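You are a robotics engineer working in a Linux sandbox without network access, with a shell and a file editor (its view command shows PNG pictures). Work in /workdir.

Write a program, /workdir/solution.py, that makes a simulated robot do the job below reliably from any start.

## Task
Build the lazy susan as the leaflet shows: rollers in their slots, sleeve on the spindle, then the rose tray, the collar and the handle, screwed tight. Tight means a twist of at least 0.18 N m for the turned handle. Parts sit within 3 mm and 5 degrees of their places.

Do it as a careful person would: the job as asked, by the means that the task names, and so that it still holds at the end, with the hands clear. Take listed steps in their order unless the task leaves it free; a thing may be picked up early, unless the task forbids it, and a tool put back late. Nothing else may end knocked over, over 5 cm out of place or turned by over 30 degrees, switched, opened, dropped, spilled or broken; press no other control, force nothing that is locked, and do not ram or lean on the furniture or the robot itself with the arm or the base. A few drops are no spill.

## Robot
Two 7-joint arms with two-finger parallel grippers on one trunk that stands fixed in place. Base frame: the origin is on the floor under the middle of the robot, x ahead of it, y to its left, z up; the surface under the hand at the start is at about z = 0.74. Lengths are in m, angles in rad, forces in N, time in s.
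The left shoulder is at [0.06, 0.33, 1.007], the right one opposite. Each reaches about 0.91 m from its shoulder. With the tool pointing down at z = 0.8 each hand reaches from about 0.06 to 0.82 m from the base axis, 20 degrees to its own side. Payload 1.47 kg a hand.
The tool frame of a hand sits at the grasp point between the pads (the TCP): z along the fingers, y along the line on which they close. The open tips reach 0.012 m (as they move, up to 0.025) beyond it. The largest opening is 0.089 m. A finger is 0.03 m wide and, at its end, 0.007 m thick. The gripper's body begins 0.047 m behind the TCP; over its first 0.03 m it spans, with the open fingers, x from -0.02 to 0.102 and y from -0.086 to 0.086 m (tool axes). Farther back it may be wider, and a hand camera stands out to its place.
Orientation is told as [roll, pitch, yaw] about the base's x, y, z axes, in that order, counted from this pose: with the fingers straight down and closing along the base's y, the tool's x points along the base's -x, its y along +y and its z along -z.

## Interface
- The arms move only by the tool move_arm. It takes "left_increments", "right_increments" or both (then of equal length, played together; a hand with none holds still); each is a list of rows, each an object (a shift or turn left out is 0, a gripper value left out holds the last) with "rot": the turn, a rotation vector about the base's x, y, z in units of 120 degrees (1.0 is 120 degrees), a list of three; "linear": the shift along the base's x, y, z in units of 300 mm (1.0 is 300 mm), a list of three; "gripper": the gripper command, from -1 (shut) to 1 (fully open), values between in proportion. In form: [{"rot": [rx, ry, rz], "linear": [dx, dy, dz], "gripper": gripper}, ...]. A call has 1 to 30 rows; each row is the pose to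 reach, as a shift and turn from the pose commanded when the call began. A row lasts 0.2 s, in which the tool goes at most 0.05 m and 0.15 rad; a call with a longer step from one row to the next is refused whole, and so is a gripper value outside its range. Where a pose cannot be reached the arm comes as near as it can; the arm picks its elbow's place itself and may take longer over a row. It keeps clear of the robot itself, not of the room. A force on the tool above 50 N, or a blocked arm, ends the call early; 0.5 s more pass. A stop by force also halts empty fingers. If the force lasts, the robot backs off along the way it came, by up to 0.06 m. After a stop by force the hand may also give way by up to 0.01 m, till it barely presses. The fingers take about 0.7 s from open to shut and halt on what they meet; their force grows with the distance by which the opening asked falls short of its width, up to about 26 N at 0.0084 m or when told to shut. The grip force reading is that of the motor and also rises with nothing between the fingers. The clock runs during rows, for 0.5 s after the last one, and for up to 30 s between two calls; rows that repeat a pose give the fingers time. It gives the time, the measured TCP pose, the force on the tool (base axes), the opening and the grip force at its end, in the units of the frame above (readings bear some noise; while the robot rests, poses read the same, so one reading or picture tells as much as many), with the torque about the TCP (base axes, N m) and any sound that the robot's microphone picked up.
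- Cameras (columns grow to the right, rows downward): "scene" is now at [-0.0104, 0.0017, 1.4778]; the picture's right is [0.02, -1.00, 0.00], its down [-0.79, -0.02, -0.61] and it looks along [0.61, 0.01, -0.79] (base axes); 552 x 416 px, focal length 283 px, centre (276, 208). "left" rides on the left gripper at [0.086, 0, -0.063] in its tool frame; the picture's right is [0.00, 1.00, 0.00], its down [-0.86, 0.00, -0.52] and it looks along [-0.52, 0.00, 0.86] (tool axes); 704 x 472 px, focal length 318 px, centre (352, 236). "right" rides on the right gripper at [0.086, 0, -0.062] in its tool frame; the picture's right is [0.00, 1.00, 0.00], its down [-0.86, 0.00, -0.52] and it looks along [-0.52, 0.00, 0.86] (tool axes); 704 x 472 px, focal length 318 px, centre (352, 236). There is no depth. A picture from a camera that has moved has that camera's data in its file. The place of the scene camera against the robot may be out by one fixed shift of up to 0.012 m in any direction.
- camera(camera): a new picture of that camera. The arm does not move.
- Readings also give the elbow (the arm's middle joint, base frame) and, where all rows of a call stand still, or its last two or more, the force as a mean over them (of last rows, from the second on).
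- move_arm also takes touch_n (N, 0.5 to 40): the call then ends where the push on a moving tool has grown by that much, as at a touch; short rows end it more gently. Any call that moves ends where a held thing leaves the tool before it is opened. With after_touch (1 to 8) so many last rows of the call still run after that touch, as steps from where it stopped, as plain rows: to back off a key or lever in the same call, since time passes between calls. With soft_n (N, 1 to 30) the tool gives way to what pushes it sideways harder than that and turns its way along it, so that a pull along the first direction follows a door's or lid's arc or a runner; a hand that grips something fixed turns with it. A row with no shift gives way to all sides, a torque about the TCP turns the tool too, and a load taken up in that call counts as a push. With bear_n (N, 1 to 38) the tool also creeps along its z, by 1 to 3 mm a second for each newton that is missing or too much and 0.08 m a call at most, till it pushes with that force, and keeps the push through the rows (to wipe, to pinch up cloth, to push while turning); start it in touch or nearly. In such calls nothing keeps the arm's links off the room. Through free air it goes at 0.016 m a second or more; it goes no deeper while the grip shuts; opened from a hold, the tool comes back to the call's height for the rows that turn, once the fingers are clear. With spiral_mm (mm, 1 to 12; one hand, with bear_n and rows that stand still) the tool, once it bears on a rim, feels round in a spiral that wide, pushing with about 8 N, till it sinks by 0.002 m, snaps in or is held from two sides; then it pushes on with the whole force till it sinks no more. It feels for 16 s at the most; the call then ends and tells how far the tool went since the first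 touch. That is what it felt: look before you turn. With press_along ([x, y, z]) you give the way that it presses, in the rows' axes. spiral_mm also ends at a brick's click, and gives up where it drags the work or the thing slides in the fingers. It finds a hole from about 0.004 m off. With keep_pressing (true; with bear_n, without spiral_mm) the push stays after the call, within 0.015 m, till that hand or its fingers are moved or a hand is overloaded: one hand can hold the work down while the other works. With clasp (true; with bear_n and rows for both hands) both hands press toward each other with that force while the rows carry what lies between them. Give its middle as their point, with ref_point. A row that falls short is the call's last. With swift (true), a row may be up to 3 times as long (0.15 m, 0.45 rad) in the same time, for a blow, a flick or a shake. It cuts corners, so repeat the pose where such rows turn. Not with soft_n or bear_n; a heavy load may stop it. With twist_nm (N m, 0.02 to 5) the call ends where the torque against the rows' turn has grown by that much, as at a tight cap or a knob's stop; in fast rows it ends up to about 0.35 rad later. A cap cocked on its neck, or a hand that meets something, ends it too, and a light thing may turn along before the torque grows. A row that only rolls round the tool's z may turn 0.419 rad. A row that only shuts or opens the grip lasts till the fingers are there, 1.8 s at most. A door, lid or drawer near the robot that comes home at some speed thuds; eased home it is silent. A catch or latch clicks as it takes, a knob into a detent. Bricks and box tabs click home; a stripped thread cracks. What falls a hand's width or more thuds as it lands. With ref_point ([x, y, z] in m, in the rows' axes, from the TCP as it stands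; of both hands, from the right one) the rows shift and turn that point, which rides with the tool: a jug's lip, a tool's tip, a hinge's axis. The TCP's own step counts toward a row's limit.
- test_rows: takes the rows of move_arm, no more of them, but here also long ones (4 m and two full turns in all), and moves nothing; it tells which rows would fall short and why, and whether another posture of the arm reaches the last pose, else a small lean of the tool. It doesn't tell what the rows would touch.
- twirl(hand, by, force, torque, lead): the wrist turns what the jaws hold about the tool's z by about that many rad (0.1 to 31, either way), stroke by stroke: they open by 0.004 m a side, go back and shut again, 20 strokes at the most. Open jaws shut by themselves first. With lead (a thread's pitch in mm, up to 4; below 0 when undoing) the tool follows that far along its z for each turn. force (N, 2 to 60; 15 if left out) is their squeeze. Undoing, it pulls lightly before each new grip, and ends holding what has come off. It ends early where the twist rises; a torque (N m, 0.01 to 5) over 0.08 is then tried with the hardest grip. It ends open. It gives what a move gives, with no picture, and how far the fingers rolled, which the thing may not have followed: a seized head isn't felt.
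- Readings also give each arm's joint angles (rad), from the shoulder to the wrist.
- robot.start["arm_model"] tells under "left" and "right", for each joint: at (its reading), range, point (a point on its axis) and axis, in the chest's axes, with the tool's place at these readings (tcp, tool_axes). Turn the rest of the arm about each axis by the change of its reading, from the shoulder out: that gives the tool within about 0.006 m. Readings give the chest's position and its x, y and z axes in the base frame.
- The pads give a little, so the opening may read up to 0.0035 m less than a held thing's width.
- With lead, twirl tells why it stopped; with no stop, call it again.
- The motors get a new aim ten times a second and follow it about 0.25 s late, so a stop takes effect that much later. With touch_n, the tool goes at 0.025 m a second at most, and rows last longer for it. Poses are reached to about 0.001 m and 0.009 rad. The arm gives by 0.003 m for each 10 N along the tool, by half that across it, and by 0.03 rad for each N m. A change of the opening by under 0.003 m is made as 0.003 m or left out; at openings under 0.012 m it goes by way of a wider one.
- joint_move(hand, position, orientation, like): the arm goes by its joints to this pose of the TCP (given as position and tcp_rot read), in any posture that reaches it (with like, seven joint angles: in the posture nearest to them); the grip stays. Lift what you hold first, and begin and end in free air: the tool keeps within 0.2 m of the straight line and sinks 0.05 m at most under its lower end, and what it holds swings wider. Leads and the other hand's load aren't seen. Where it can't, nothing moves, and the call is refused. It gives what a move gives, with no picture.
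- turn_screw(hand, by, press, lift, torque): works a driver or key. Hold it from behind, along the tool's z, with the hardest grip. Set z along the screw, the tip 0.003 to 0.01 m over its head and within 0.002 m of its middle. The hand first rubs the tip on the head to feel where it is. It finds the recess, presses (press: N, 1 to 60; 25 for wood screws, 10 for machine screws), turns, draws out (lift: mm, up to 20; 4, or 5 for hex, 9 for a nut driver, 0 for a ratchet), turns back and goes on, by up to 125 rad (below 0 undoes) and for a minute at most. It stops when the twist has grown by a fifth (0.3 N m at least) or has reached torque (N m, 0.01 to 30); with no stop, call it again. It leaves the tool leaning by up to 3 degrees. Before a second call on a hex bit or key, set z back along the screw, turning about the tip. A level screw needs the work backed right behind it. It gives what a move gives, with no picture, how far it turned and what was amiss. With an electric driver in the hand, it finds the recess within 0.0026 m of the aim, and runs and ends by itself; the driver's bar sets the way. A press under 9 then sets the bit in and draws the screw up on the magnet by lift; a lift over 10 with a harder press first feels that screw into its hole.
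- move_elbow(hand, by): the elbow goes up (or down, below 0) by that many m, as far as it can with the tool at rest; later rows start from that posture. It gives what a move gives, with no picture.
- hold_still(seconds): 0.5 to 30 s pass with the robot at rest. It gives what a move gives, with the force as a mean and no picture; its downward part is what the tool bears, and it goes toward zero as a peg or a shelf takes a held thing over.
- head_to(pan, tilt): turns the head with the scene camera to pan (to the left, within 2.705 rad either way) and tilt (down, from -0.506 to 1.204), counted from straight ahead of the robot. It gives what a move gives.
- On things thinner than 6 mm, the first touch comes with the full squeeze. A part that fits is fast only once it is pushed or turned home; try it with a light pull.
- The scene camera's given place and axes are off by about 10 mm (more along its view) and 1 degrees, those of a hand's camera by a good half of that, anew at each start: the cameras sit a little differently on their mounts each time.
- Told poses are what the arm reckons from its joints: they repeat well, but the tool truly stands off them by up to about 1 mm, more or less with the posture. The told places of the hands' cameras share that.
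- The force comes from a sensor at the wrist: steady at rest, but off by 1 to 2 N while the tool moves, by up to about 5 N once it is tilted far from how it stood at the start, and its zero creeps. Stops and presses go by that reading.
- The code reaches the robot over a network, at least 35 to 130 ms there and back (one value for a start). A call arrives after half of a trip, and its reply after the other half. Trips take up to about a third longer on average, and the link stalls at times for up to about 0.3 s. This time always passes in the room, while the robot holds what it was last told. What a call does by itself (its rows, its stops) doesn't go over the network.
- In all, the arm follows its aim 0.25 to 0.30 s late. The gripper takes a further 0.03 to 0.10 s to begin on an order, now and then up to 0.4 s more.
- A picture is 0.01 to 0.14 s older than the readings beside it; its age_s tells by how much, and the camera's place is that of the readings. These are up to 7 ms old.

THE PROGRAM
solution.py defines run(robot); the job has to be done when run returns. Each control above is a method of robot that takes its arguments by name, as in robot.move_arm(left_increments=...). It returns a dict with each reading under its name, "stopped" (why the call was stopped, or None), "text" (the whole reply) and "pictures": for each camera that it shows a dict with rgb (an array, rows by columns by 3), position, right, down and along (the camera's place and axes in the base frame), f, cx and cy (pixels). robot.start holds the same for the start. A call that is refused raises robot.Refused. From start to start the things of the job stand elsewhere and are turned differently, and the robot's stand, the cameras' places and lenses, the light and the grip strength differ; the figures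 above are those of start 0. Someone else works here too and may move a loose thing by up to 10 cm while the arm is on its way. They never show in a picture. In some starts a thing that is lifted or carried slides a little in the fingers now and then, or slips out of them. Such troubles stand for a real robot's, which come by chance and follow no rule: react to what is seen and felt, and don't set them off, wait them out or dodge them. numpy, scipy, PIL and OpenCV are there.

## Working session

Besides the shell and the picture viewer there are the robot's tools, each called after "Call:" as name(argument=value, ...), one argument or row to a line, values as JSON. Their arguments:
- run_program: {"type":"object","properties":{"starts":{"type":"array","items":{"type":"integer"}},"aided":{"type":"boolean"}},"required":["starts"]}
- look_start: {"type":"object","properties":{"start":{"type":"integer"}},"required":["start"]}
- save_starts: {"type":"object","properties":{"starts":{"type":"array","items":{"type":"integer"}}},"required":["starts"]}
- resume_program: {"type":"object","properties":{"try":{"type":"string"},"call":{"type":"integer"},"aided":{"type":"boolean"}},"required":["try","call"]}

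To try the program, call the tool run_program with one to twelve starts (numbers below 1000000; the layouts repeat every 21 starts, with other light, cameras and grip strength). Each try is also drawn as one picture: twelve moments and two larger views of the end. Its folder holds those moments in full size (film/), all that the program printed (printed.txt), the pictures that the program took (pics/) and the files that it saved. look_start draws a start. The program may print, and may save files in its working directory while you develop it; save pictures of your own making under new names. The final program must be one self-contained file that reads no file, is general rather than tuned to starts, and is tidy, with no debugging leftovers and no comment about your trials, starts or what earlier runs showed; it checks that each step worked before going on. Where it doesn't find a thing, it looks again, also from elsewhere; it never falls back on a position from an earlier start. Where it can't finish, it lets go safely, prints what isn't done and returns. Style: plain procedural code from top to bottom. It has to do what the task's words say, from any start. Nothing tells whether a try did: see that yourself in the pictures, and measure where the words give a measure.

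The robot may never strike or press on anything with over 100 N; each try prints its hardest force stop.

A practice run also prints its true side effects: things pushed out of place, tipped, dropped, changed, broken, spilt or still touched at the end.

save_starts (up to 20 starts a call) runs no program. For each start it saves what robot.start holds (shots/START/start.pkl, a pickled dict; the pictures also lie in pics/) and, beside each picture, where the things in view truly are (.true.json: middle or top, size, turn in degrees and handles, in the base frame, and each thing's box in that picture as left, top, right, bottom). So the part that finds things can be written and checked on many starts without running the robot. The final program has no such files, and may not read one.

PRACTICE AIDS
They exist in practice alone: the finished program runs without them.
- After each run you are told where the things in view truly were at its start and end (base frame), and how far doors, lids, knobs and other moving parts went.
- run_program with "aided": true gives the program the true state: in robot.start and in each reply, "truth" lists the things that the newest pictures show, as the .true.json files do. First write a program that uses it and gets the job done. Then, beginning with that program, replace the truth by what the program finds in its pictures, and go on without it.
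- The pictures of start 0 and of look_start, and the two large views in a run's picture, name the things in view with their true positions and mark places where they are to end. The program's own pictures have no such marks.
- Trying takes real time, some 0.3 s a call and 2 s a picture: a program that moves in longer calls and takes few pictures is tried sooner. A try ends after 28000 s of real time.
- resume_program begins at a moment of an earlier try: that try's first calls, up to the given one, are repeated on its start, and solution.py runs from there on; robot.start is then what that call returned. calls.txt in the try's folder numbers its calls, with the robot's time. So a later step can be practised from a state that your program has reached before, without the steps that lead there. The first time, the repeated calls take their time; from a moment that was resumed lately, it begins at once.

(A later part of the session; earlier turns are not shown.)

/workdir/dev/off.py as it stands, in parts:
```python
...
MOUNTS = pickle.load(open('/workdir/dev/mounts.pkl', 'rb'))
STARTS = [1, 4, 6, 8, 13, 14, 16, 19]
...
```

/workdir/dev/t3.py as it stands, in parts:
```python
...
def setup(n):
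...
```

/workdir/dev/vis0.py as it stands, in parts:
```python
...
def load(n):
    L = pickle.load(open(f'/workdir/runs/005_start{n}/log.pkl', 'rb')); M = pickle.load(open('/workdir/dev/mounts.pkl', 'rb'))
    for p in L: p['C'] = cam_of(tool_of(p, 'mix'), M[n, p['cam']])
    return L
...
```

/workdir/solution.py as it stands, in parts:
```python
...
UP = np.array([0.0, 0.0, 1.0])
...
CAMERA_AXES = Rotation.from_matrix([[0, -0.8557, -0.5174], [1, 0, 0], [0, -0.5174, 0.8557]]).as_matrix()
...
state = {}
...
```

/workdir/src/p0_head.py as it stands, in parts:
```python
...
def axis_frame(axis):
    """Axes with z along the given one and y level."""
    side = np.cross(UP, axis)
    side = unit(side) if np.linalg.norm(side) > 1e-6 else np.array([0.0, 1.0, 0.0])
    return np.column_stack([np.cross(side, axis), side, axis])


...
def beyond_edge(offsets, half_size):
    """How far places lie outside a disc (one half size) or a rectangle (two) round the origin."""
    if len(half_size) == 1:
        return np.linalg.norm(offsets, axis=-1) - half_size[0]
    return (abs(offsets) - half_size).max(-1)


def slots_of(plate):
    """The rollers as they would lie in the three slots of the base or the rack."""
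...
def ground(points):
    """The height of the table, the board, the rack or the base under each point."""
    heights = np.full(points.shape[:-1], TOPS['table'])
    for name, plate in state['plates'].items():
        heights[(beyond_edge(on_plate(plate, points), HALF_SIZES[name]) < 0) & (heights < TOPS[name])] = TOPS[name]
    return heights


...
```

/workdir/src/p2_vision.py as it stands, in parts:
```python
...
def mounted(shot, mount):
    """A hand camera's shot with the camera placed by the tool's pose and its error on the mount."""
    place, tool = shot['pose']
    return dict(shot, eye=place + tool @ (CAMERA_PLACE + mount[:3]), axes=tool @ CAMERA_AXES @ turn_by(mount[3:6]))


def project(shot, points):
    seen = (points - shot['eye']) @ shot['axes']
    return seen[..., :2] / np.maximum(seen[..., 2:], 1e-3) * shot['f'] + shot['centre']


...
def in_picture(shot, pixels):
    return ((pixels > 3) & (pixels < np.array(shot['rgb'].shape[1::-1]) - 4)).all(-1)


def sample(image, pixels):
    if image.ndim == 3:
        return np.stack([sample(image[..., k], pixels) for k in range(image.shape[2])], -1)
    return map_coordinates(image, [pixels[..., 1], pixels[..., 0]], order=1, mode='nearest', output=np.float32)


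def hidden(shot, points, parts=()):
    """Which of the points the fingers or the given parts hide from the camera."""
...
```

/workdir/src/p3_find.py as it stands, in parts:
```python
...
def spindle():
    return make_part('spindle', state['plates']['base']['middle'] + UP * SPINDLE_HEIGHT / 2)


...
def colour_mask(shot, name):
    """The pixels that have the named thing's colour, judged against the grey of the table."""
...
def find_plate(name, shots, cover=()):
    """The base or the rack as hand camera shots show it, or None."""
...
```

View /workdir/start0/pics/000_scene.png

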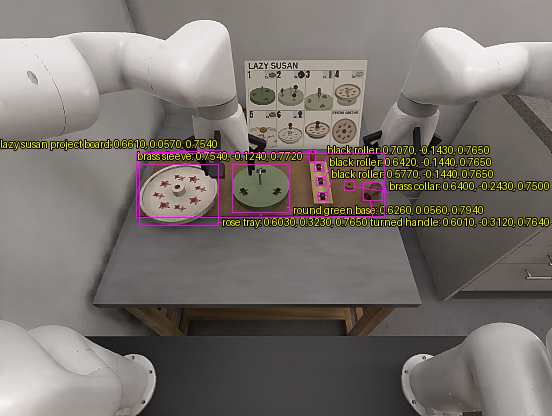

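View /workdir/v/roller.png

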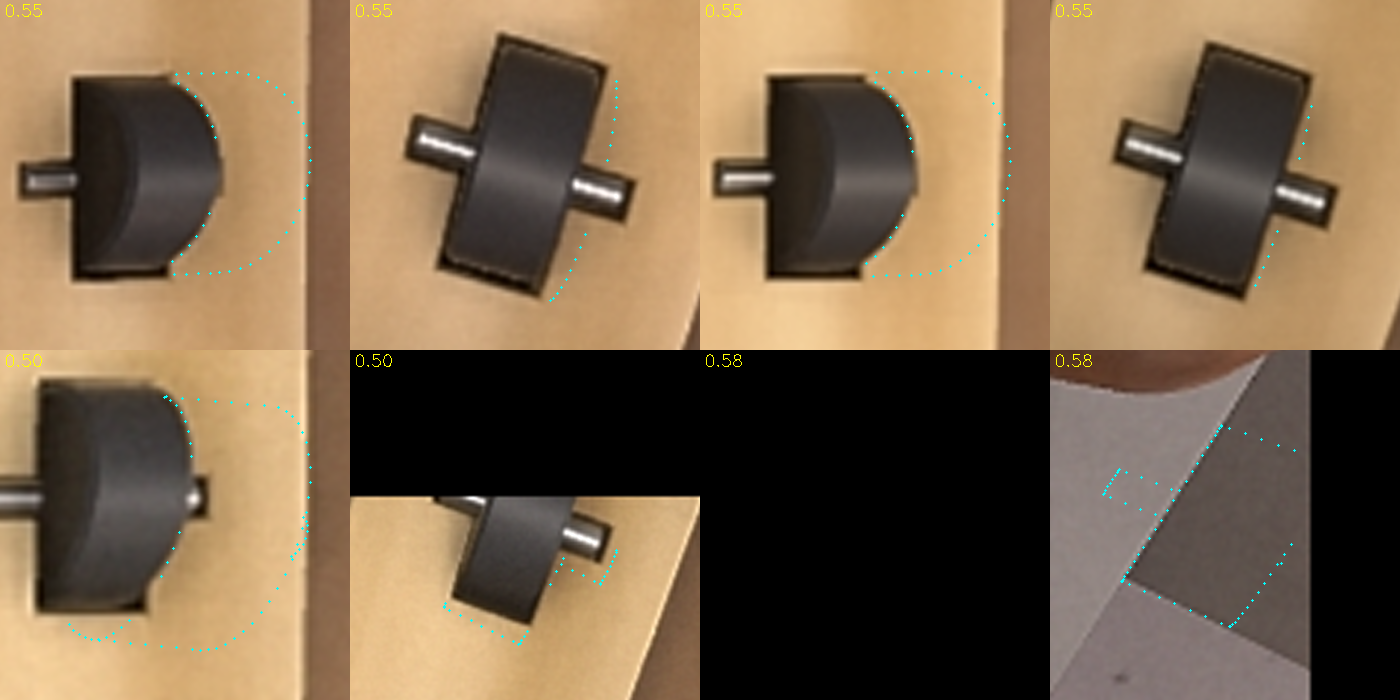

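```bash
cd /workdir && cat dev/e4.py | head -120; cat dev/mont.py; python3 - <<'E'
import pickle
L=pickle.load(open('/workdir/runs/006_start13/log.pkl','rb'))
for i,p in enumerate(L): print(i,p['tag'],p['cam'],round(p['opening'],4),p['pose'][0].round(3))
E
```

```text
exec_log = open('log.txt', 'w')
def say(*a):
    print(*a, file=exec_log, flush=True)
def st(hand, tag=''):
    r = S['r']
    extra = [l for l in r['text'].split('\n') if not l.startswith(('left_', 'right_', 'time_s', 'chest', 'head'))]
    say(tag, 't', r['time_s'], r[hand + '_position'], angles(hand).round(3), 'F', r[hand + '_force'], 'T', r[hand + '_torque'], 'w', r[hand + '_opening'], r[hand + '_grip_force'], 'q', r[hand + '_joint angles'], 'STOP', r['stopped'], extra)
def tr(robot, cam, name, tag):
    p = snap(robot, cam, tag)
    say('   truth', tag, [(t['name'][:8], t['centre'], t.get('yaw'), t.get('tilt')) for t in p['truth'] if any(n in t['name'] for n in name.split())])
def grip(robot, hand, w):
    note(robot.move_arm(**{hand + '_increments': [{'gripper': gcmd(w)}]}))
def up(robot, hand, z):
    p = pose(hand)[0].copy(); p[2] = z
    go(robot, hand, p)
def run(robot):
    note(robot.start)
    T = robot.start['truth']
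    say([(t['name'], t['centre'], t.get('yaw')) for t in T])
    go(robot, 'left', (0.30, 0.30, 1.05), -1.0, 0, 0)
    go(robot, 'right', (0.33, -0.36, 1.05), 0.5, 0, 0)
    T = snap(robot, 'scene')['truth']
    g = lambda n: [t for t in T if n in t['name']]
    base = g('green base')[0]; B = np.array(base['centre'][:2])
    h = 'left'
    for k, r in enumerate(sorted(g('black roller'), key=lambda t: t['centre'][0])):
        c = r['centre']
        go(robot, h, (c[0], c[1], 0.95), 0.0, 0, 0, w=0.035)
        go(robot, h, (c[0], c[1], 0.82), hold=1); st(h, 'hover'); tr(robot, h, 'roller', 'hover')
        go(robot, h, (c[0], c[1], 0.7935), touch_n=4); st(h, 'down')
        grip(robot, h, 0); st(h, 'grip')
        up(robot, h, 0.90); st(h, 'lifted'); tr(robot, h, 'roller', 'lifted')
        a = math.radians(base['yaw'] + 90 + 120 * k)
        s = B + 0.062 * np.array([math.cos(a), math.sin(a)])
        az = (a + math.pi / 2 + 0.4 + math.pi / 2) % math.pi - math.pi / 2 - 0.4
        go(robot, h, (s[0], s[1], 0.90), az)
        go(robot, h, (s[0], s[1], 0.818), hold=1); st(h, 'over slot'); tr(robot, h, 'roller base', 'over'); snap(robot, 'scene')
        go(robot, h, (s[0], s[1], 0.79), touch_n=3); st(h, 'in slot')
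        tr(robot, h, 'roller base', 'in')
        grip(robot, h, 0.025); st(h, 'open')
        up(robot, h, 0.90); tr(robot, h, 'roller base', 'after')
    go(robot, 'left', (0.30, 0.30, 1.05), -1.0, 0, 0)
    h = 'right'
    def put(name, dz, w, zs, zend, h='right', az=0.5, az2=0.5):
        c = g(name)[0]['centre']
        go(robot, h, (c[0], c[1], 1.0), az, 0, 0, w=w)
        go(robot, h, (c[0], c[1], c[2] + dz + 0.04), hold=1); st(h, 'hover'); tr(robot, h, name, 'hover')
        go(robot, h, (c[0], c[1], c[2] + dz), touch_n=4); st(h, 'down')
        grip(robot, h, 0); st(h, 'grip')
        up(robot, h, 0.96); st(h, 'lifted'); tr(robot, h, name, 'lifted')
        go(robot, h, (B[0], B[1], 0.96), az2)
        go(robot, h, (B[0], B[1], zs + dz), hold=1); st(h, 'over'); tr(robot, h, name + ' base', 'over'); snap(robot, 'scene')
        go(robot, h, (B[0], B[1], zend + dz), touch_n=4); st(h, 'touch')
        tr(robot, h, name + ' base', 'touch')
        if pose(h)[0][2] > zend + dz + 0.008:
            note(robot.move_arm(**{h + '_increments': [{}] * 3}, bear_n=6, spiral_mm=3)); st(h, 'spiral')
            tr(robot, h, name + ' base', 'spiral')
        if name != 'handle':
            grip(robot, h, w); st(h, 'open')
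            up(robot, h, 0.96); tr(robot, h, name + ' base', 'after')
    put('sleeve', 0.022, 0.045, 0.841 + 0.026 + 0.004, 0.79)
    go(robot, 'right', (0.33, -0.36, 1.05), 0.5, 0, 0)
    put('tray', 0.022, 0.065, 0.841 + 0.019 + 0.004, 0.795, 'left', -0.8, -0.8)
    go(robot, 'left', (0.30, 0.30, 1.05), -1.0, 0, 0)
    put('collar', 0.0215, 0.055, 0.841 + 0.004 + 0.004, 0.821)
    put('handle', 0.022, 0.065, 0.841 + 0.031 + 0.004, 0.866)
    for k in range(3):
        note(robot.twirl(hand='right', by=6.3, force=20, torque=0.06, lead=1.25)); st('right', 'twirl')
        tr(robot, 'right', 'handle base', 'twirl')
    dump()
import sys
from PIL import Image
# mont.py out cols scale rot files...
out, cols, sc, rot = sys.argv[1], int(sys.argv[2]), float(sys.argv[3]), int(sys.argv[4])
ims=[Image.open(f).convert('RGB') for f in sys.argv[5:]]
ims=[i.rotate(rot).resize((int(i.width*sc),int(i.height*sc)),Image.LANCZOS) for i in ims]
w=max(i.width for i in ims); h=max(i.height for i in ims)
W=Image.new('RGB',(w*cols,h*((len(ims)+cols-1)//cols)))
for k,i in enumerate(ims): W.paste(i,((k%cols)*w,(k//cols)*h))
W.save(out)Traceback (most recent call last):
  File "<stdin>", line 3, in <module>
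KeyError: 'opening'
```

```bash
cd /workdir && python3 - <<'E'
import pickle, numpy as np
from PIL import Image
L=pickle.load(open('/workdir/runs/006_start13/log.pkl','rb'))
print(L[1].keys())
for i,p in enumerate(L): print(i,p['tag'],p['cam'],np.round(p['position'],3), end=' | ')
sel=[i for i,p in enumerate(L) if p['tag'] in('over','after') and p['cam']!='scene'][:6]
ims=[L[i]['rgb'] for i in sel]
Image.fromarray(np.vstack([np.hstack(ims[k:k+2]) for k in (0,2,4)])).save('v/a.png')
E
```

```text
dict_keys(['position', 'right', 'down', 'along', 'f', 'cx', 'cy', 'age_s', 'rgb', 'tag', 'cam', 'truth', 'pose', 'opening', 'q'])
0  scene [-0.01   0.026  1.483] | 1 hover left [ 0.608 -0.058  0.883] | 2 lifted left [ 0.609 -0.056  0.963] | 3 over left [0.604 0.211 0.88 ] | 4  scene [-0.01   0.026  1.483] | 5 in left [0.605 0.211 0.862] | 6 after left [0.604 0.211 0.964] | 7 hover left [ 0.675 -0.056  0.883] | 8 lifted left [ 0.674 -0.056  0.964] | 9 over left [0.676 0.033 0.88 ] | 10  scene [-0.01   0.026  1.483] | 11 in left [0.677 0.033 0.876] | 12 after left [0.676 0.032 0.964] | 13 hover left [ 0.739 -0.057  0.883] | 14 lifted left [ 0.738 -0.057  0.963] | 15 over left [0.69  0.049 0.88 ] | 16  scene [-0.01   0.026  1.483] | 17 in left [0.69  0.048 0.876] | 18 after left [0.689 0.048 0.964] | 19 hover right [ 0.758 -0.094  0.896] | 20 lifted right [ 0.758 -0.094  1.023] | 21 over right [0.673 0.147 0.956] | 22  scene [-0.01   0.026  1.483] | 23 touch right [0.674 0.147 0.953] | 24 spiral right [0.676 0.144 0.934] | 25 after right [0.676 0.143 1.024] | 26 hover left [0.606 0.378 0.89 ] | 27 lifted left [0.606 0.377 1.022] | 28 over left [0.659 0.042 0.948] | 29  scene [-0.01   0.026  1.483] | 30 touch left [0.66  0.042 0.924] | 31 spiral left [0.661 0.041 0.896] | 32 after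 left [0.661 0.041 1.022] | 33 hover right [ 0.606 -0.11   0.876] | 34 lifted right [ 0.606 -0.11   1.023] | 35 over right [0.674 0.146 0.934] | 36  scene [-0.01   0.026  1.483] | 37 touch right [0.675 0.147 0.93 ] | 38 spiral right [0.674 0.144 0.921] | 39 after right [0.674 0.144 1.024] | 40 hover right [ 0.657 -0.164  0.903] | 41 lifted right [ 0.657 -0.165  1.024] | 42 over right [0.675 0.146 0.961] | 43  scene [-0.01   0.026  1.483] | 44 touch right [0.674 0.146 0.951] | 45 twirl right [0.674 0.146 0.952] | 46 twirl right [0.674 0.146 0.952] | 47 twirl right [0.674 0.146 0.952] | 
```

View /workdir/v/a.png

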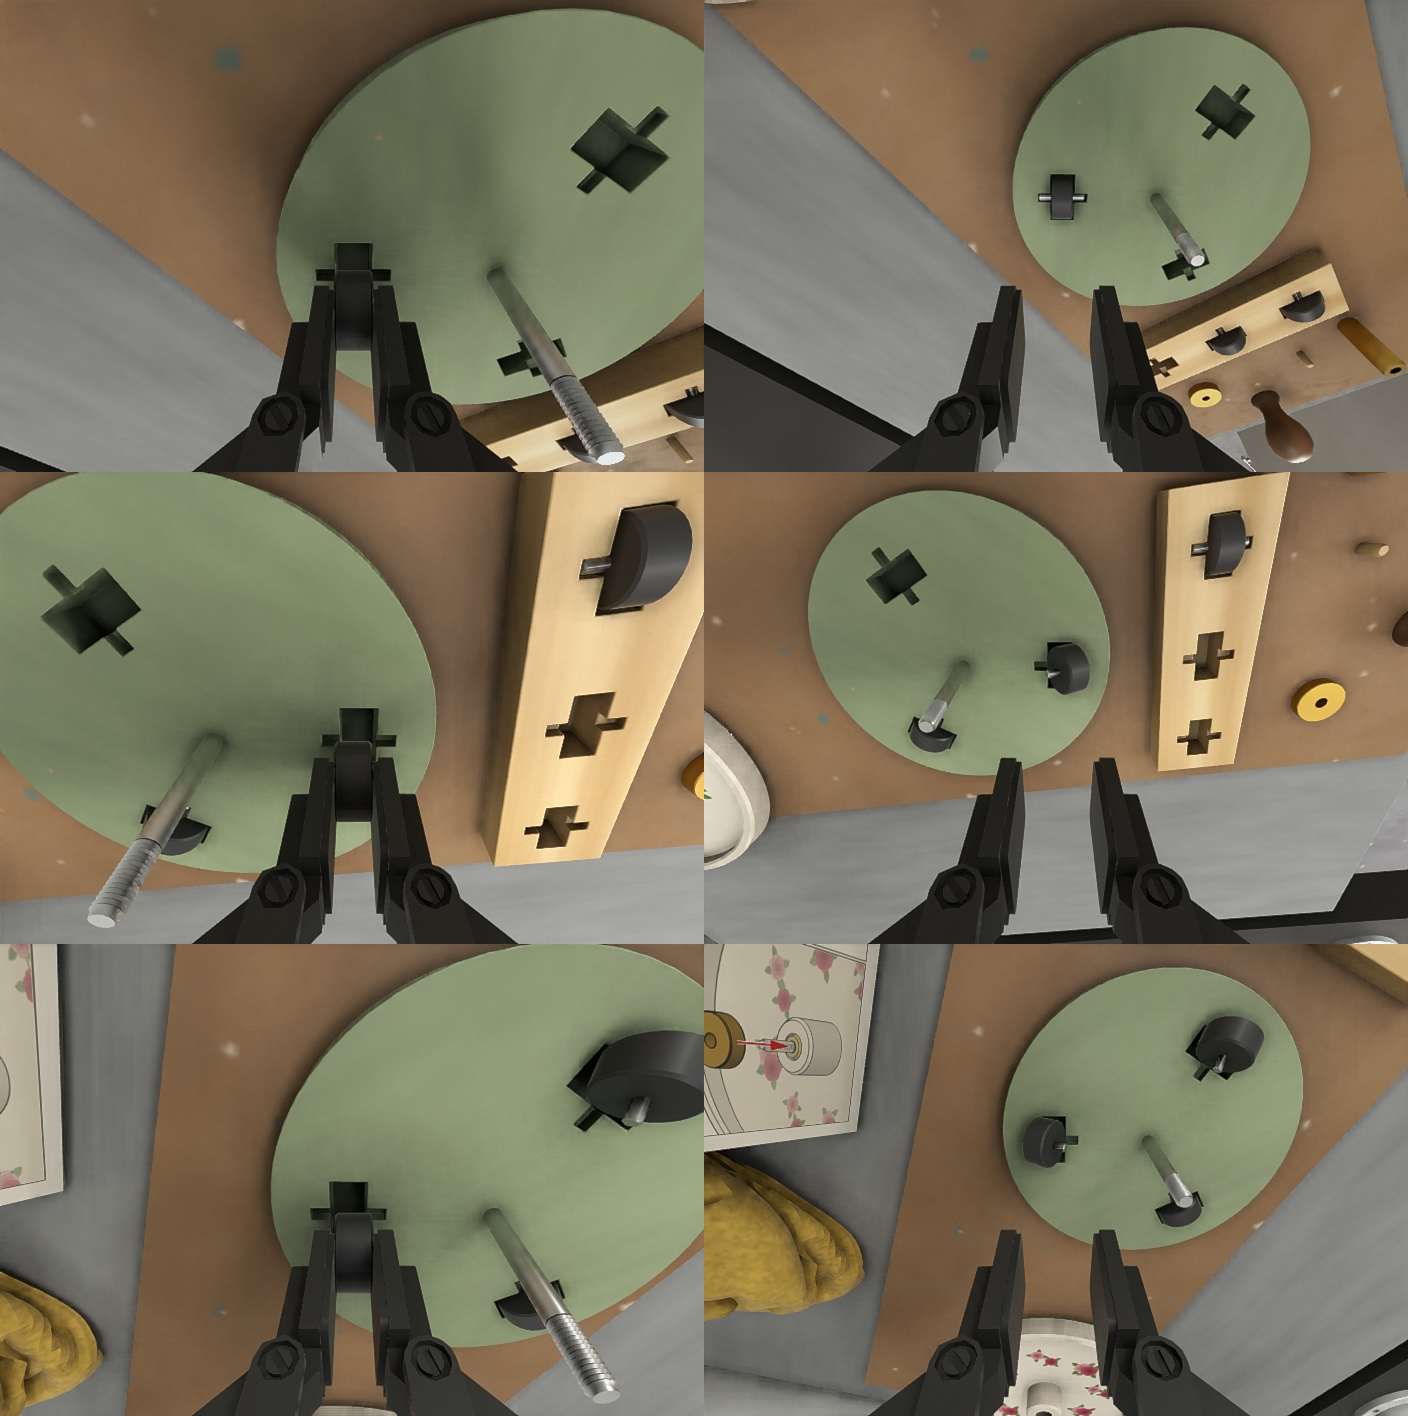

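```bash
cd /workdir && cat dev/e3.py | head -50; grep -E "^(touch|spiral|open|over |twirl)" runs/006_start13/log.txt | cut -c1-330 | tail -16
```

```text
def up(robot, hand):
    note(robot.move_elbow(hand=hand, by=0.1))
def run(robot):
    note(robot.start)
    T = {k: np.array((thing(robot, k) or thing(robot, 'roller'))[0]['centre']) for k in ['base', 'roller', 'sleeve', 'tray', 'collar', 'handle']}
    B = T['base'].copy(); B[2] = 0.77
    go(robot, 'right', [0.33, -0.36, 1.05], 0.5, 0, 0); up(robot, 'right')
    go(robot, 'left', [0.42, 0.15, 1.0], -1.57, 0, 0); up(robot, 'left')
    go(robot, 'left', [B[0] - 0.2, B[1], 0.88], 0, 0.1, 0)
    for w in (0.089, 0.06, 0.035, 0.014, 0.0):
        go(robot, 'left', w=w, hold=5); snap(robot, 'left', 'fingers')
    go(robot, 'left', w=0.089, hold=3)
    go(robot, 'left', [B[0] - 0.04, B[1], 0.93], 0, 0.2, 0)
    for az, tilt, d in [(0, 0.5, 0.24), (0, 0.1, 0.20), (1.3, 0.0, 0.22), (0, 0.3, 0.32), (-1.3, 0.0, 0.22), (-2.8, 0.0, 0.22)]:
        view(robot, 'left', B, d, az, tilt, 'base'); up(robot, 'left')
    go(robot, 'left', [B[0] - 0.04, B[1] + 0.1, 0.95], 0, 0.1, 0); up(robot, 'left')
    go(robot, 'left', T['tray'] + [0, -0.03, 0.12], 0.7, 0.3, 0); show('left', 'tray'); snap(robot, 'left', 'tray')
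    go(robot, 'left', T['tray'] + [0, 0, 0.06], 0.7, 0.3, 0); show('left', 'tray'); snap(robot, 'left', 'tray')
    go(robot, 'left', T['tray'] + [-0.05, -0.05, 0.15], 0, 0.0, 0); show('left', 'tray'); snap(robot, 'left', 'tray'); up(robot, 'left')
    go(robot, 'left', [0.30, 0.30, 1.05], -1.0, 0, 0); show('left', 'park')
    go(robot, 'right', [B[0] - 0.2, B[1] - 0.15, 0.88], 0, 0.1, 0); show('right', 'turn')
    for w in (0.089, 0.06, 0.035, 0.014, 0.0):
        go(robot, 'right', w=w, hold=5); snap(robot, 'right', 'fingers')
    go(robot, 'right', w=0.089, hold=3)
    go(robot, 'right', [B[0] - 0.06, B[1] - 0.05, 0.95], 0.5, 0.4, 0)
    for az, tilt, d in [(0.5, 0.5, 0.24), (0, 0.5, 0.22), (-0.8, 0.1, 0.22), (1.4, 0.5, 0.24), (0.7, 0.8, 0.26), (3.0, -0.1, 0.24)]:
        view(robot, 'right', B + [-0.02, -0.03, 0], d, az, tilt, 'base')
    go(robot, 'right', [0.5, -0.1, 0.95], 0.5, 0.4, 0); up(robot, 'right')
    for k in ['roller', 'sleeve', 'collar', 'handle']:
        view(robot, 'right', T[k], 0.2, 0.3, 0.55, k)
        view(robot, 'right', T[k] + [0, 0, 0.01], 0.185, 0.3, 0.25, k)
    dump()
touch t 73.4 [0.599, 0.1047, 0.8897] [0.505 0.002 0.002] F [0.0, -0.1, 0.1] T [0.0, 0.01, 0.0] w 0.0173 27.6 q [0.899, 0.967, -0.48, 0.88, 0.4, 1.368, 0.021] STOP stopped in row 1 (right hand): the force on the tool changed by as much as was asked; the commanded pose now lies on the row's line, as far along as the tool got ["rig
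spiral t 80.2 [0.6016, 0.1014, 0.8696] [0.505 0.007 0.   ] F [0.5, 0.0, -0.2] T [-0.04, -0.02, 0.0] w 0.0173 28.0 q [0.902, 0.965, -0.468, 0.942, 0.394, 1.302, 0.01] STOP stopped in row 3 (right hand): it sank and bears again, or is held from two sides; the commanded pose is now the measured one ["right joints allow a turn about
open t 81.5 [0.6016, 0.1013, 0.8696] [0.505 0.007 0.   ] F [0.1, 0.1, -0.2] T [-0.02, 0.0, 0.01] w 0.0444 0.1 q [0.902, 0.965, -0.468, 0.942, 0.394, 1.302, 0.01] STOP None ["right joints allow a turn about the tool's z of: [3.142, -3.316]"]
over t 99.5 [0.5981, 0.1036, 0.8859] [-0.805 -0.003 -0.   ] F [0.2, 0.3, -3.3] T [-0.04, 0.03, 0.01] w 0.0396 25.2 q [0.112, 0.48, 0.346, 1.665, -0.185, 1.031, -0.288] STOP None ["left joints allow a turn about the tool's z of: [3.142, -4.014]"]
touch t 101.8 [0.5993, 0.1036, 0.8616] [-0.805  0.002  0.002] F [-0.4, 0.0, -2.7] T [-0.02, -0.01, -0.01] w 0.0396 25.4 q [0.115, 0.51, 0.335, 1.693, -0.197, 0.97, -0.281] STOP stopped in row 1 (left hand): the force on the tool changed by as much as was asked; the commanded pose now lies on the row's line, as far along as the t
spiral t 110.8 [0.6004, 0.102, 0.8331] [-0.802 -0.005  0.009] F [0.8, -0.1, -2.2] T [0.0, 0.04, -0.01] w 0.0396 25.6 q [0.136, 0.557, 0.316, 1.703, -0.222, 0.916, -0.257] STOP stopped in row 3 (left hand): it sank and bears again, or is held from two sides; the commanded pose is now the measured one ["left joints allow a turn ab
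open t 111.8 [0.6005, 0.102, 0.8333] [-0.8   -0.005  0.009] F [0.2, 0.2, -0.4] T [-0.02, 0.03, -0.01] w 0.0653 0.0 q [0.136, 0.557, 0.316, 1.703, -0.222, 0.916, -0.257] STOP None ["left joints allow a turn about the tool's z of: [3.142, -4.014]"]
over t 130.6 [0.5989, 0.104, 0.8702] [ 0.501 -0.002 -0.002] F [0.0, 0.4, -0.8] T [-0.06, -0.02, 0.0] w 0.034 27.9 q [0.934, 0.988, -0.539, 0.92, 0.456, 1.333, 0.0] STOP None ["right joints allow a turn about the tool's z of: [3.142, -3.316]"]
touch t 132.0 [0.5998, 0.1048, 0.8663] [ 0.501 -0.    -0.002] F [-0.5, 0.0, 0.3] T [0.03, -0.01, -0.01] w 0.034 27.8 q [0.93, 0.997, -0.532, 0.916, 0.454, 1.326, 0.0] STOP stopped in row 1 (right hand): the force on the tool changed by as much as was asked; the commanded pose now lies on the row's line, as far along as the tool 
spiral t 136.6 [0.5997, 0.101, 0.8566] [ 0.503  0.009 -0.021] F [0.3, -0.9, 0.3] T [-0.03, -0.02, -0.01] w 0.034 27.8 q [0.949, 0.983, -0.536, 0.976, 0.438, 1.278, -0.002] STOP stopped in row 3 (right hand): it sank and bears again, or is held from two sides; the commanded pose is now the measured one ["right joints allow a turn
open t 137.7 [0.5997, 0.101, 0.8566] [ 0.503  0.009 -0.019] F [0.1, 0.0, -0.2] T [0.0, 0.01, 0.0] w 0.0552 0.1 q [0.949, 0.983, -0.536, 0.976, 0.438, 1.278, -0.003] STOP None ["right joints allow a turn about the tool's z of: [3.142, -3.316]"]
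over t 154.1 [0.5993, 0.1036, 0.8983] [ 0.5   -0.002 -0.002] F [0.0, -0.1, -0.2] T [0.02, -0.02, -0.01] w 0.0 23.1 q [0.899, 0.972, -0.501, 0.848, 0.414, 1.4, 0.024] STOP None ["right joints allow a turn about the tool's z of: [3.142, -3.316]"]
touch t 155.3 [0.5988, 0.1033, 0.888] [ 0.5   -0.002 -0.002] F [0.0, -0.2, -0.2] T [0.03, -0.02, -0.01] w 0.0 22.5 q [0.906, 0.972, -0.499, 0.881, 0.414, 1.37, 0.019] STOP None ["right joints allow a turn about the tool's z of: [3.142, -3.316]"]
twirl t 157.4 [0.5988, 0.1035, 0.8884] [ 0.5   -0.002 -0.002] F [-0.1, 0.0, 0.0] T [0.01, -0.03, -0.01] w 0.0 22.1 q [0.906, 0.972, -0.499, 0.88, 0.414, 1.372, 0.021] STOP the jaws are shut, and hold nothing ['fingers rolled: 0.0', 'strokes: 0', 'stopped: the jaws are shut, and hold nothing']
twirl t 159.6 [0.5988, 0.1035, 0.8884] [ 0.5   -0.002 -0.002] F [0.0, 0.1, 0.1] T [0.01, -0.01, 0.0] w 0.0 22.6 q [0.906, 0.972, -0.499, 0.88, 0.414, 1.372, 0.021] STOP the jaws are shut, and hold nothing ['fingers rolled: 0.0', 'strokes: 0', 'stopped: the jaws are shut, and hold nothing']
twirl t 161.8 [0.5988, 0.1035, 0.8884] [ 0.5   -0.002 -0.002] F [-0.1, -0.1, -0.1] T [0.03, -0.03, -0.01] w 0.0 22.7 q [0.906, 0.972, -0.499, 0.88, 0.414, 1.372, 0.021] STOP the jaws are shut, and hold nothing ['fingers rolled: 0.0', 'strokes: 0', 'stopped: the jaws are shut, and hold nothing']
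```

```bash
cd /workdir && cat > dev/t5.py <<'E'
exec(open('/workdir/dev/t3.py').read().split("if __name__")[0])
def slot_shade(slot, shots, cover):
    """Areas in square mm round a slot: where a seated roller would hide the top, the dark part of it, dark elsewhere."""
    offsets = np.indices((61, 61)).transpose(1, 2, 0) - 30
    points = slot['middle'] + SLOT_DEPTH * UP + offsets / 1000 @ axis_frame(slot['axis'])[:, [2, 1]].T
    points = points.reshape(-1, 3)
    top = (np.minimum(beyond_edge(offsets, (7.7, 16)), beyond_edge(offsets, (16, 3))) > 1).ravel() & (ground(points) > slot['middle'][2])
    out = []
    for shot in shots:
        pixels = project(shot, points)
        seen = top & in_picture(shot, pixels) & ~hidden(shot, points, cover)
        dark = sample(colour_mask(shot, 'roller'), pixels)
        behind = cv2.blur(hidden(shot, points, [slot]).reshape(61, 61).astype(np.float32), (3, 3)).ravel()
        out.append([int(v) for v in ((seen & (behind > 0.99)).sum(), dark[seen & (behind > 0.99)].sum(), dark[seen & (behind < 0.01)].sum())])
    return out
for n in STARTS:
    L = setup(n)
    for s in [s for s in L if s['tag'] in ('base', 'roller')][::2]:
        print(n, s['tag'], s['camera'], [slot_shade(q, [s], [spindle()])[0] for p in ('rack', 'base') for q in slots_of(state['plates'][p])])
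L = setup(13)
P = pickle.load(open('/workdir/runs/006_start13/log.pkl', 'rb'))
for i in (6, 12, 18, 25):
    p = P[i]; axes = Rotation.from_matrix(np.c_[p['right'], p['down'], p['along']]).as_matrix()
    s = mounted(dict(camera=p['cam'], rgb=p['rgb'].astype(np.float32), f=p['f'], centre=np.array([351.5, 235.5]), pose=(p['pose'][0], axes @ CAMERA_AXES.T), opening=p['opening']), MOUNTS[13, p['cam']])
    state['plates']['base'] = find_plate('base', [s])
    print(i, [slot_shade(q, [s], [spindle()])[0] for p in ('rack', 'base') for q in slots_of(state['plates'][p])])
E
python3 dev/t5.py
```

```text
1 base left [[75, 70, 0], [76, 68, 0], [77, 72, 0], [0, 0, 0], [0, 0, 0], [6, 0, 0]]
1 base left [[260, 229, 0], [261, 216, 0], [140, 106, 0], [0, 0, 0], [0, 0, 0], [84, 0, 0]]
1 base left [[0, 0, 0], [0, 0, 0], [0, 0, 0], [0, 0, 0], [85, 0, 0], [0, 0, 0]]
1 base right [[0, 0, 0], [53, 40, 0], [52, 46, 0], [6, 0, 0], [8, 0, 0], [0, 0, 0]]
1 base right [[32, 31, 0], [0, 0, 0], [0, 0, 0], [0, 0, 0], [68, 0, 0], [0, 0, 0]]
1 base right [[0, 0, 0], [27, 18, 0], [29, 24, 0], [28, 0, 0], [15, 0, 0], [0, 0, 0]]
1 roller right [[0, 0, 0], [0, 0, 0], [0, 0, 0], [0, 0, 0], [0, 0, 0], [55, 0, 0]]
4 base left [[71, 69, 0], [68, 64, 0], [72, 67, 0], [0, 0, 0], [0, 0, 0], [0, 0, 0]]
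4 base left [[243, 166, 0], [239, 176, 0], [82, 63, 0], [0, 0, 0], [0, 0, 0], [78, 0, 0]]
4 base left [[0, 0, 0], [0, 0, 0], [0, 0, 0], [0, 0, 0], [80, 0, 0], [0, 0, 0]]
4 base right [[19, 18, 0], [45, 43, 0], [50, 48, 0], [0, 0, 0], [8, 0, 0], [0, 0, 0]]
4 base right [[25, 25, 0], [0, 0, 0], [0, 0, 0], [0, 0, 0], [69, 0, 0], [0, 0, 0]]
4 base right [[0, 0, 0], [27, 23, 0], [29, 26, 0], [28, 0, 0], [14, 0, 0], [0, 0, 0]]
4 roller right [[0, 0, 0], [0, 0, 0], [0, 0, 0], [0, 0, 0], [0, 0, 0], [55, 0, 0]]
6 base left [[74, 72, 0], [68, 66, 0], [75, 74, 0], [0, 0, 0], [5, 0, 0], [5, 0, 0]]
6 base left [[261, 194, 2], [265, 211, 0], [56, 51, 0], [0, 0, 0], [0, 0, 0], [84, 0, 0]]
6 base left [[0, 0, 0], [0, 0, 0], [0, 0, 0], [0, 0, 0], [87, 0, 0], [0, 0, 0]]
6 base right [[0, 0, 0], [58, 56, 0], [59, 57, 0], [8, 0, 0], [8, 0, 0], [0, 0, 0]]
6 base right [[38, 38, 0], [0, 0, 0], [0, 0, 0], [0, 0, 0], [79, 0, 0], [0, 0, 0]]
6 base right [[0, 0, 0], [32, 31, 0], [33, 32, 0], [30, 0, 0], [15, 0, 0], [0, 0, 0]]
6 roller right [[0, 0, 0], [0, 0, 0], [0, 0, 0], [0, 0, 0], [0, 0, 0], [59, 0, 0]]
8 base left [[73, 55, 0], [71, 61, 0], [77, 66, 0], [0, 0, 0], [0, 0, 0], [6, 0, 0]]
8 base left [[261, 144, 0], [261, 155, 0], [126, 64, 0], [0, 0, 0], [0, 0, 0], [85, 0, 0]]
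8 base left [[0, 0, 0], [0, 0, 0], [0, 0, 0], [0, 0, 0], [82, 0, 3], [0, 0, 0]]
8 base right [[2, 1, 0], [51, 48, 0], [52, 48, 0], [0, 0, 0], [10, 0, 0], [0, 0, 0]]
8 base right [[28, 22, 0], [0, 0, 0], [0, 0, 0], [0, 0, 0], [76, 0, 0], [0, 0, 0]]
8 base right [[0, 0, 0], [28, 26, 0], [29, 27, 0], [28, 0, 0], [15, 0, 0], [0, 0, 0]]
8 roller right [[0, 0, 0], [0, 0, 0], [0, 0, 0], [0, 0, 0], [0, 0, 0], [58, 0, 0]]
13 base left [[50, 46, 0], [45, 41, 0], [48, 41, 0], [0, 0, 0], [6, 0, 0], [0, 0, 0]]
13 base left [[200, 143, 0], [200, 143, 0], [195, 158, 0], [0, 0, 0], [0, 0, 0], [81, 0, 0]]
13 base left [[0, 0, 0], [0, 0, 0], [0, 0, 0], [20, 0, 0], [76, 0, 0], [0, 0, 0]]
13 base right [[20, 19, 0], [15, 12, 0], [30, 26, 0], [7, 0, 0], [0, 0, 0], [0, 0, 0]]
13 base right [[9, 8, 0], [5, 4, 0], [0, 0, 0], [8, 0, 0], [65, 0, 0], [0, 0, 0]]
13 base right [[7, 6, 0], [0, 0, 0], [7, 5, 0], [39, 0, 0], [0, 0, 0], [0, 0, 0]]
13 roller right [[0, 0, 0], [0, 0, 0], [0, 0, 0], [0, 0, 0], [40, 0, 0], [32, 0, 0]]
14 base left [[44, 41, 0], [40, 34, 0], [43, 36, 0], [0, 0, 0], [6, 0, 0], [0, 0, 0]]
14 base left [[177, 155, 0], [183, 160, 0], [65, 46, 0], [0, 0, 0], [80, 0, 0], [17, 0, 0]]
14 base left [[0, 0, 0], [0, 0, 0], [0, 0, 0], [81, 0, 0], [0, 0, 0], [0, 0, 0]]
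14 base right [[16, 15, 0], [23, 22, 0], [30, 27, 0], [10, 0, 0], [0, 0, 0], [0, 0, 0]]
14 base right [[0, 0, 0], [1, 1, 0], [0, 0, 0], [68, 0, 1], [0, 0, 0], [0, 0, 0]]
14 base right [[0, 0, 0], [0, 0, 0], [8, 7, 0], [30, 0, 0], [0, 0, 0], [17, 0, 0]]
14 roller right [[0, 0, 0], [0, 0, 0], [0, 0, 0], [110, 0, 0], [22, 0, 0], [0, 0, 0]]
16 base left [[30, 26, 0], [37, 28, 0], [32, 28, 0], [0, 0, 0], [6, 0, 0], [0, 0, 0]]
16 base left [[165, 95, 0], [161, 104, 0], [0, 0, 0], [0, 0, 0], [34, 0, 0], [58, 0, 0]]
16 base left [[0, 0, 0], [0, 0, 0], [0, 0, 0], [67, 0, 0], [28, 0, 0], [1, 0, 0]]
16 base right [[28, 23, 0], [26, 21, 0], [33, 27, 0], [10, 0, 0], [0, 0, 0], [0, 0, 0]]
16 base right [[0, 0, 0], [1, 1, 0], [0, 0, 0], [54, 0, 0], [40, 0, 0], [0, 0, 0]]
16 base right [[7, 4, 0], [5, 4, 0], [9, 7, 0], [41, 0, 0], [0, 0, 0], [0, 0, 0]]
16 roller right [[0, 0, 0], [0, 0, 0], [0, 0, 0], [0, 0, 0], [0, 0, 0], [0, 0, 0]]
19 base left [[50, 48, 0], [51, 46, 0], [50, 47, 1], [0, 0, 0], [0, 0, 0], [0, 0, 0]]
19 base left [[191, 140, 0], [191, 156, 0], [187, 154, 1], [0, 0, 0], [73, 0, 0], [4, 0, 0]]
19 base left [[0, 0, 0], [0, 0, 0], [0, 0, 0], [77, 0, 0], [0, 0, 0], [0, 0, 0]]
19 base right [[18, 15, 0], [35, 33, 0], [46, 44, 0], [8, 0, 0], [0, 0, 0], [8, 0, 0]]
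19 base right [[19, 18, 0], [14, 14, 0], [0, 0, 0], [69, 0, 0], [0, 0, 0], [0, 0, 0]]
19 base right [[11, 10, 0], [0, 0, 0], [19, 17, 0], [16, 0, 0], [0, 0, 0], [31, 0, 0]]
19 roller right [[0, 0, 0], [0, 0, 0], [0, 0, 0], [64, 0, 0], [43, 0, 0], [0, 0, 0]]
6 [[167, 0, 0], [188, 132, 0], [186, 146, 0], [0, 0, 0], [0, 0, 0], [76, 0, 0]]
12 [[35, 0, 0], [26, 0, 0], [24, 17, 0], [0, 0, 0], [68, 68, 0], [0, 0, 230]]
18 [[0, 0, 0], [0, 0, 0], [0, 0, 0], [0, 0, 245], [72, 72, 0], [0, 0, 289]]
25 [[73, 0, 0], [64, 0, 0], [59, 0, 0], [0, 0, 161], [14, 13, 0], [19, 19, 277]]
```

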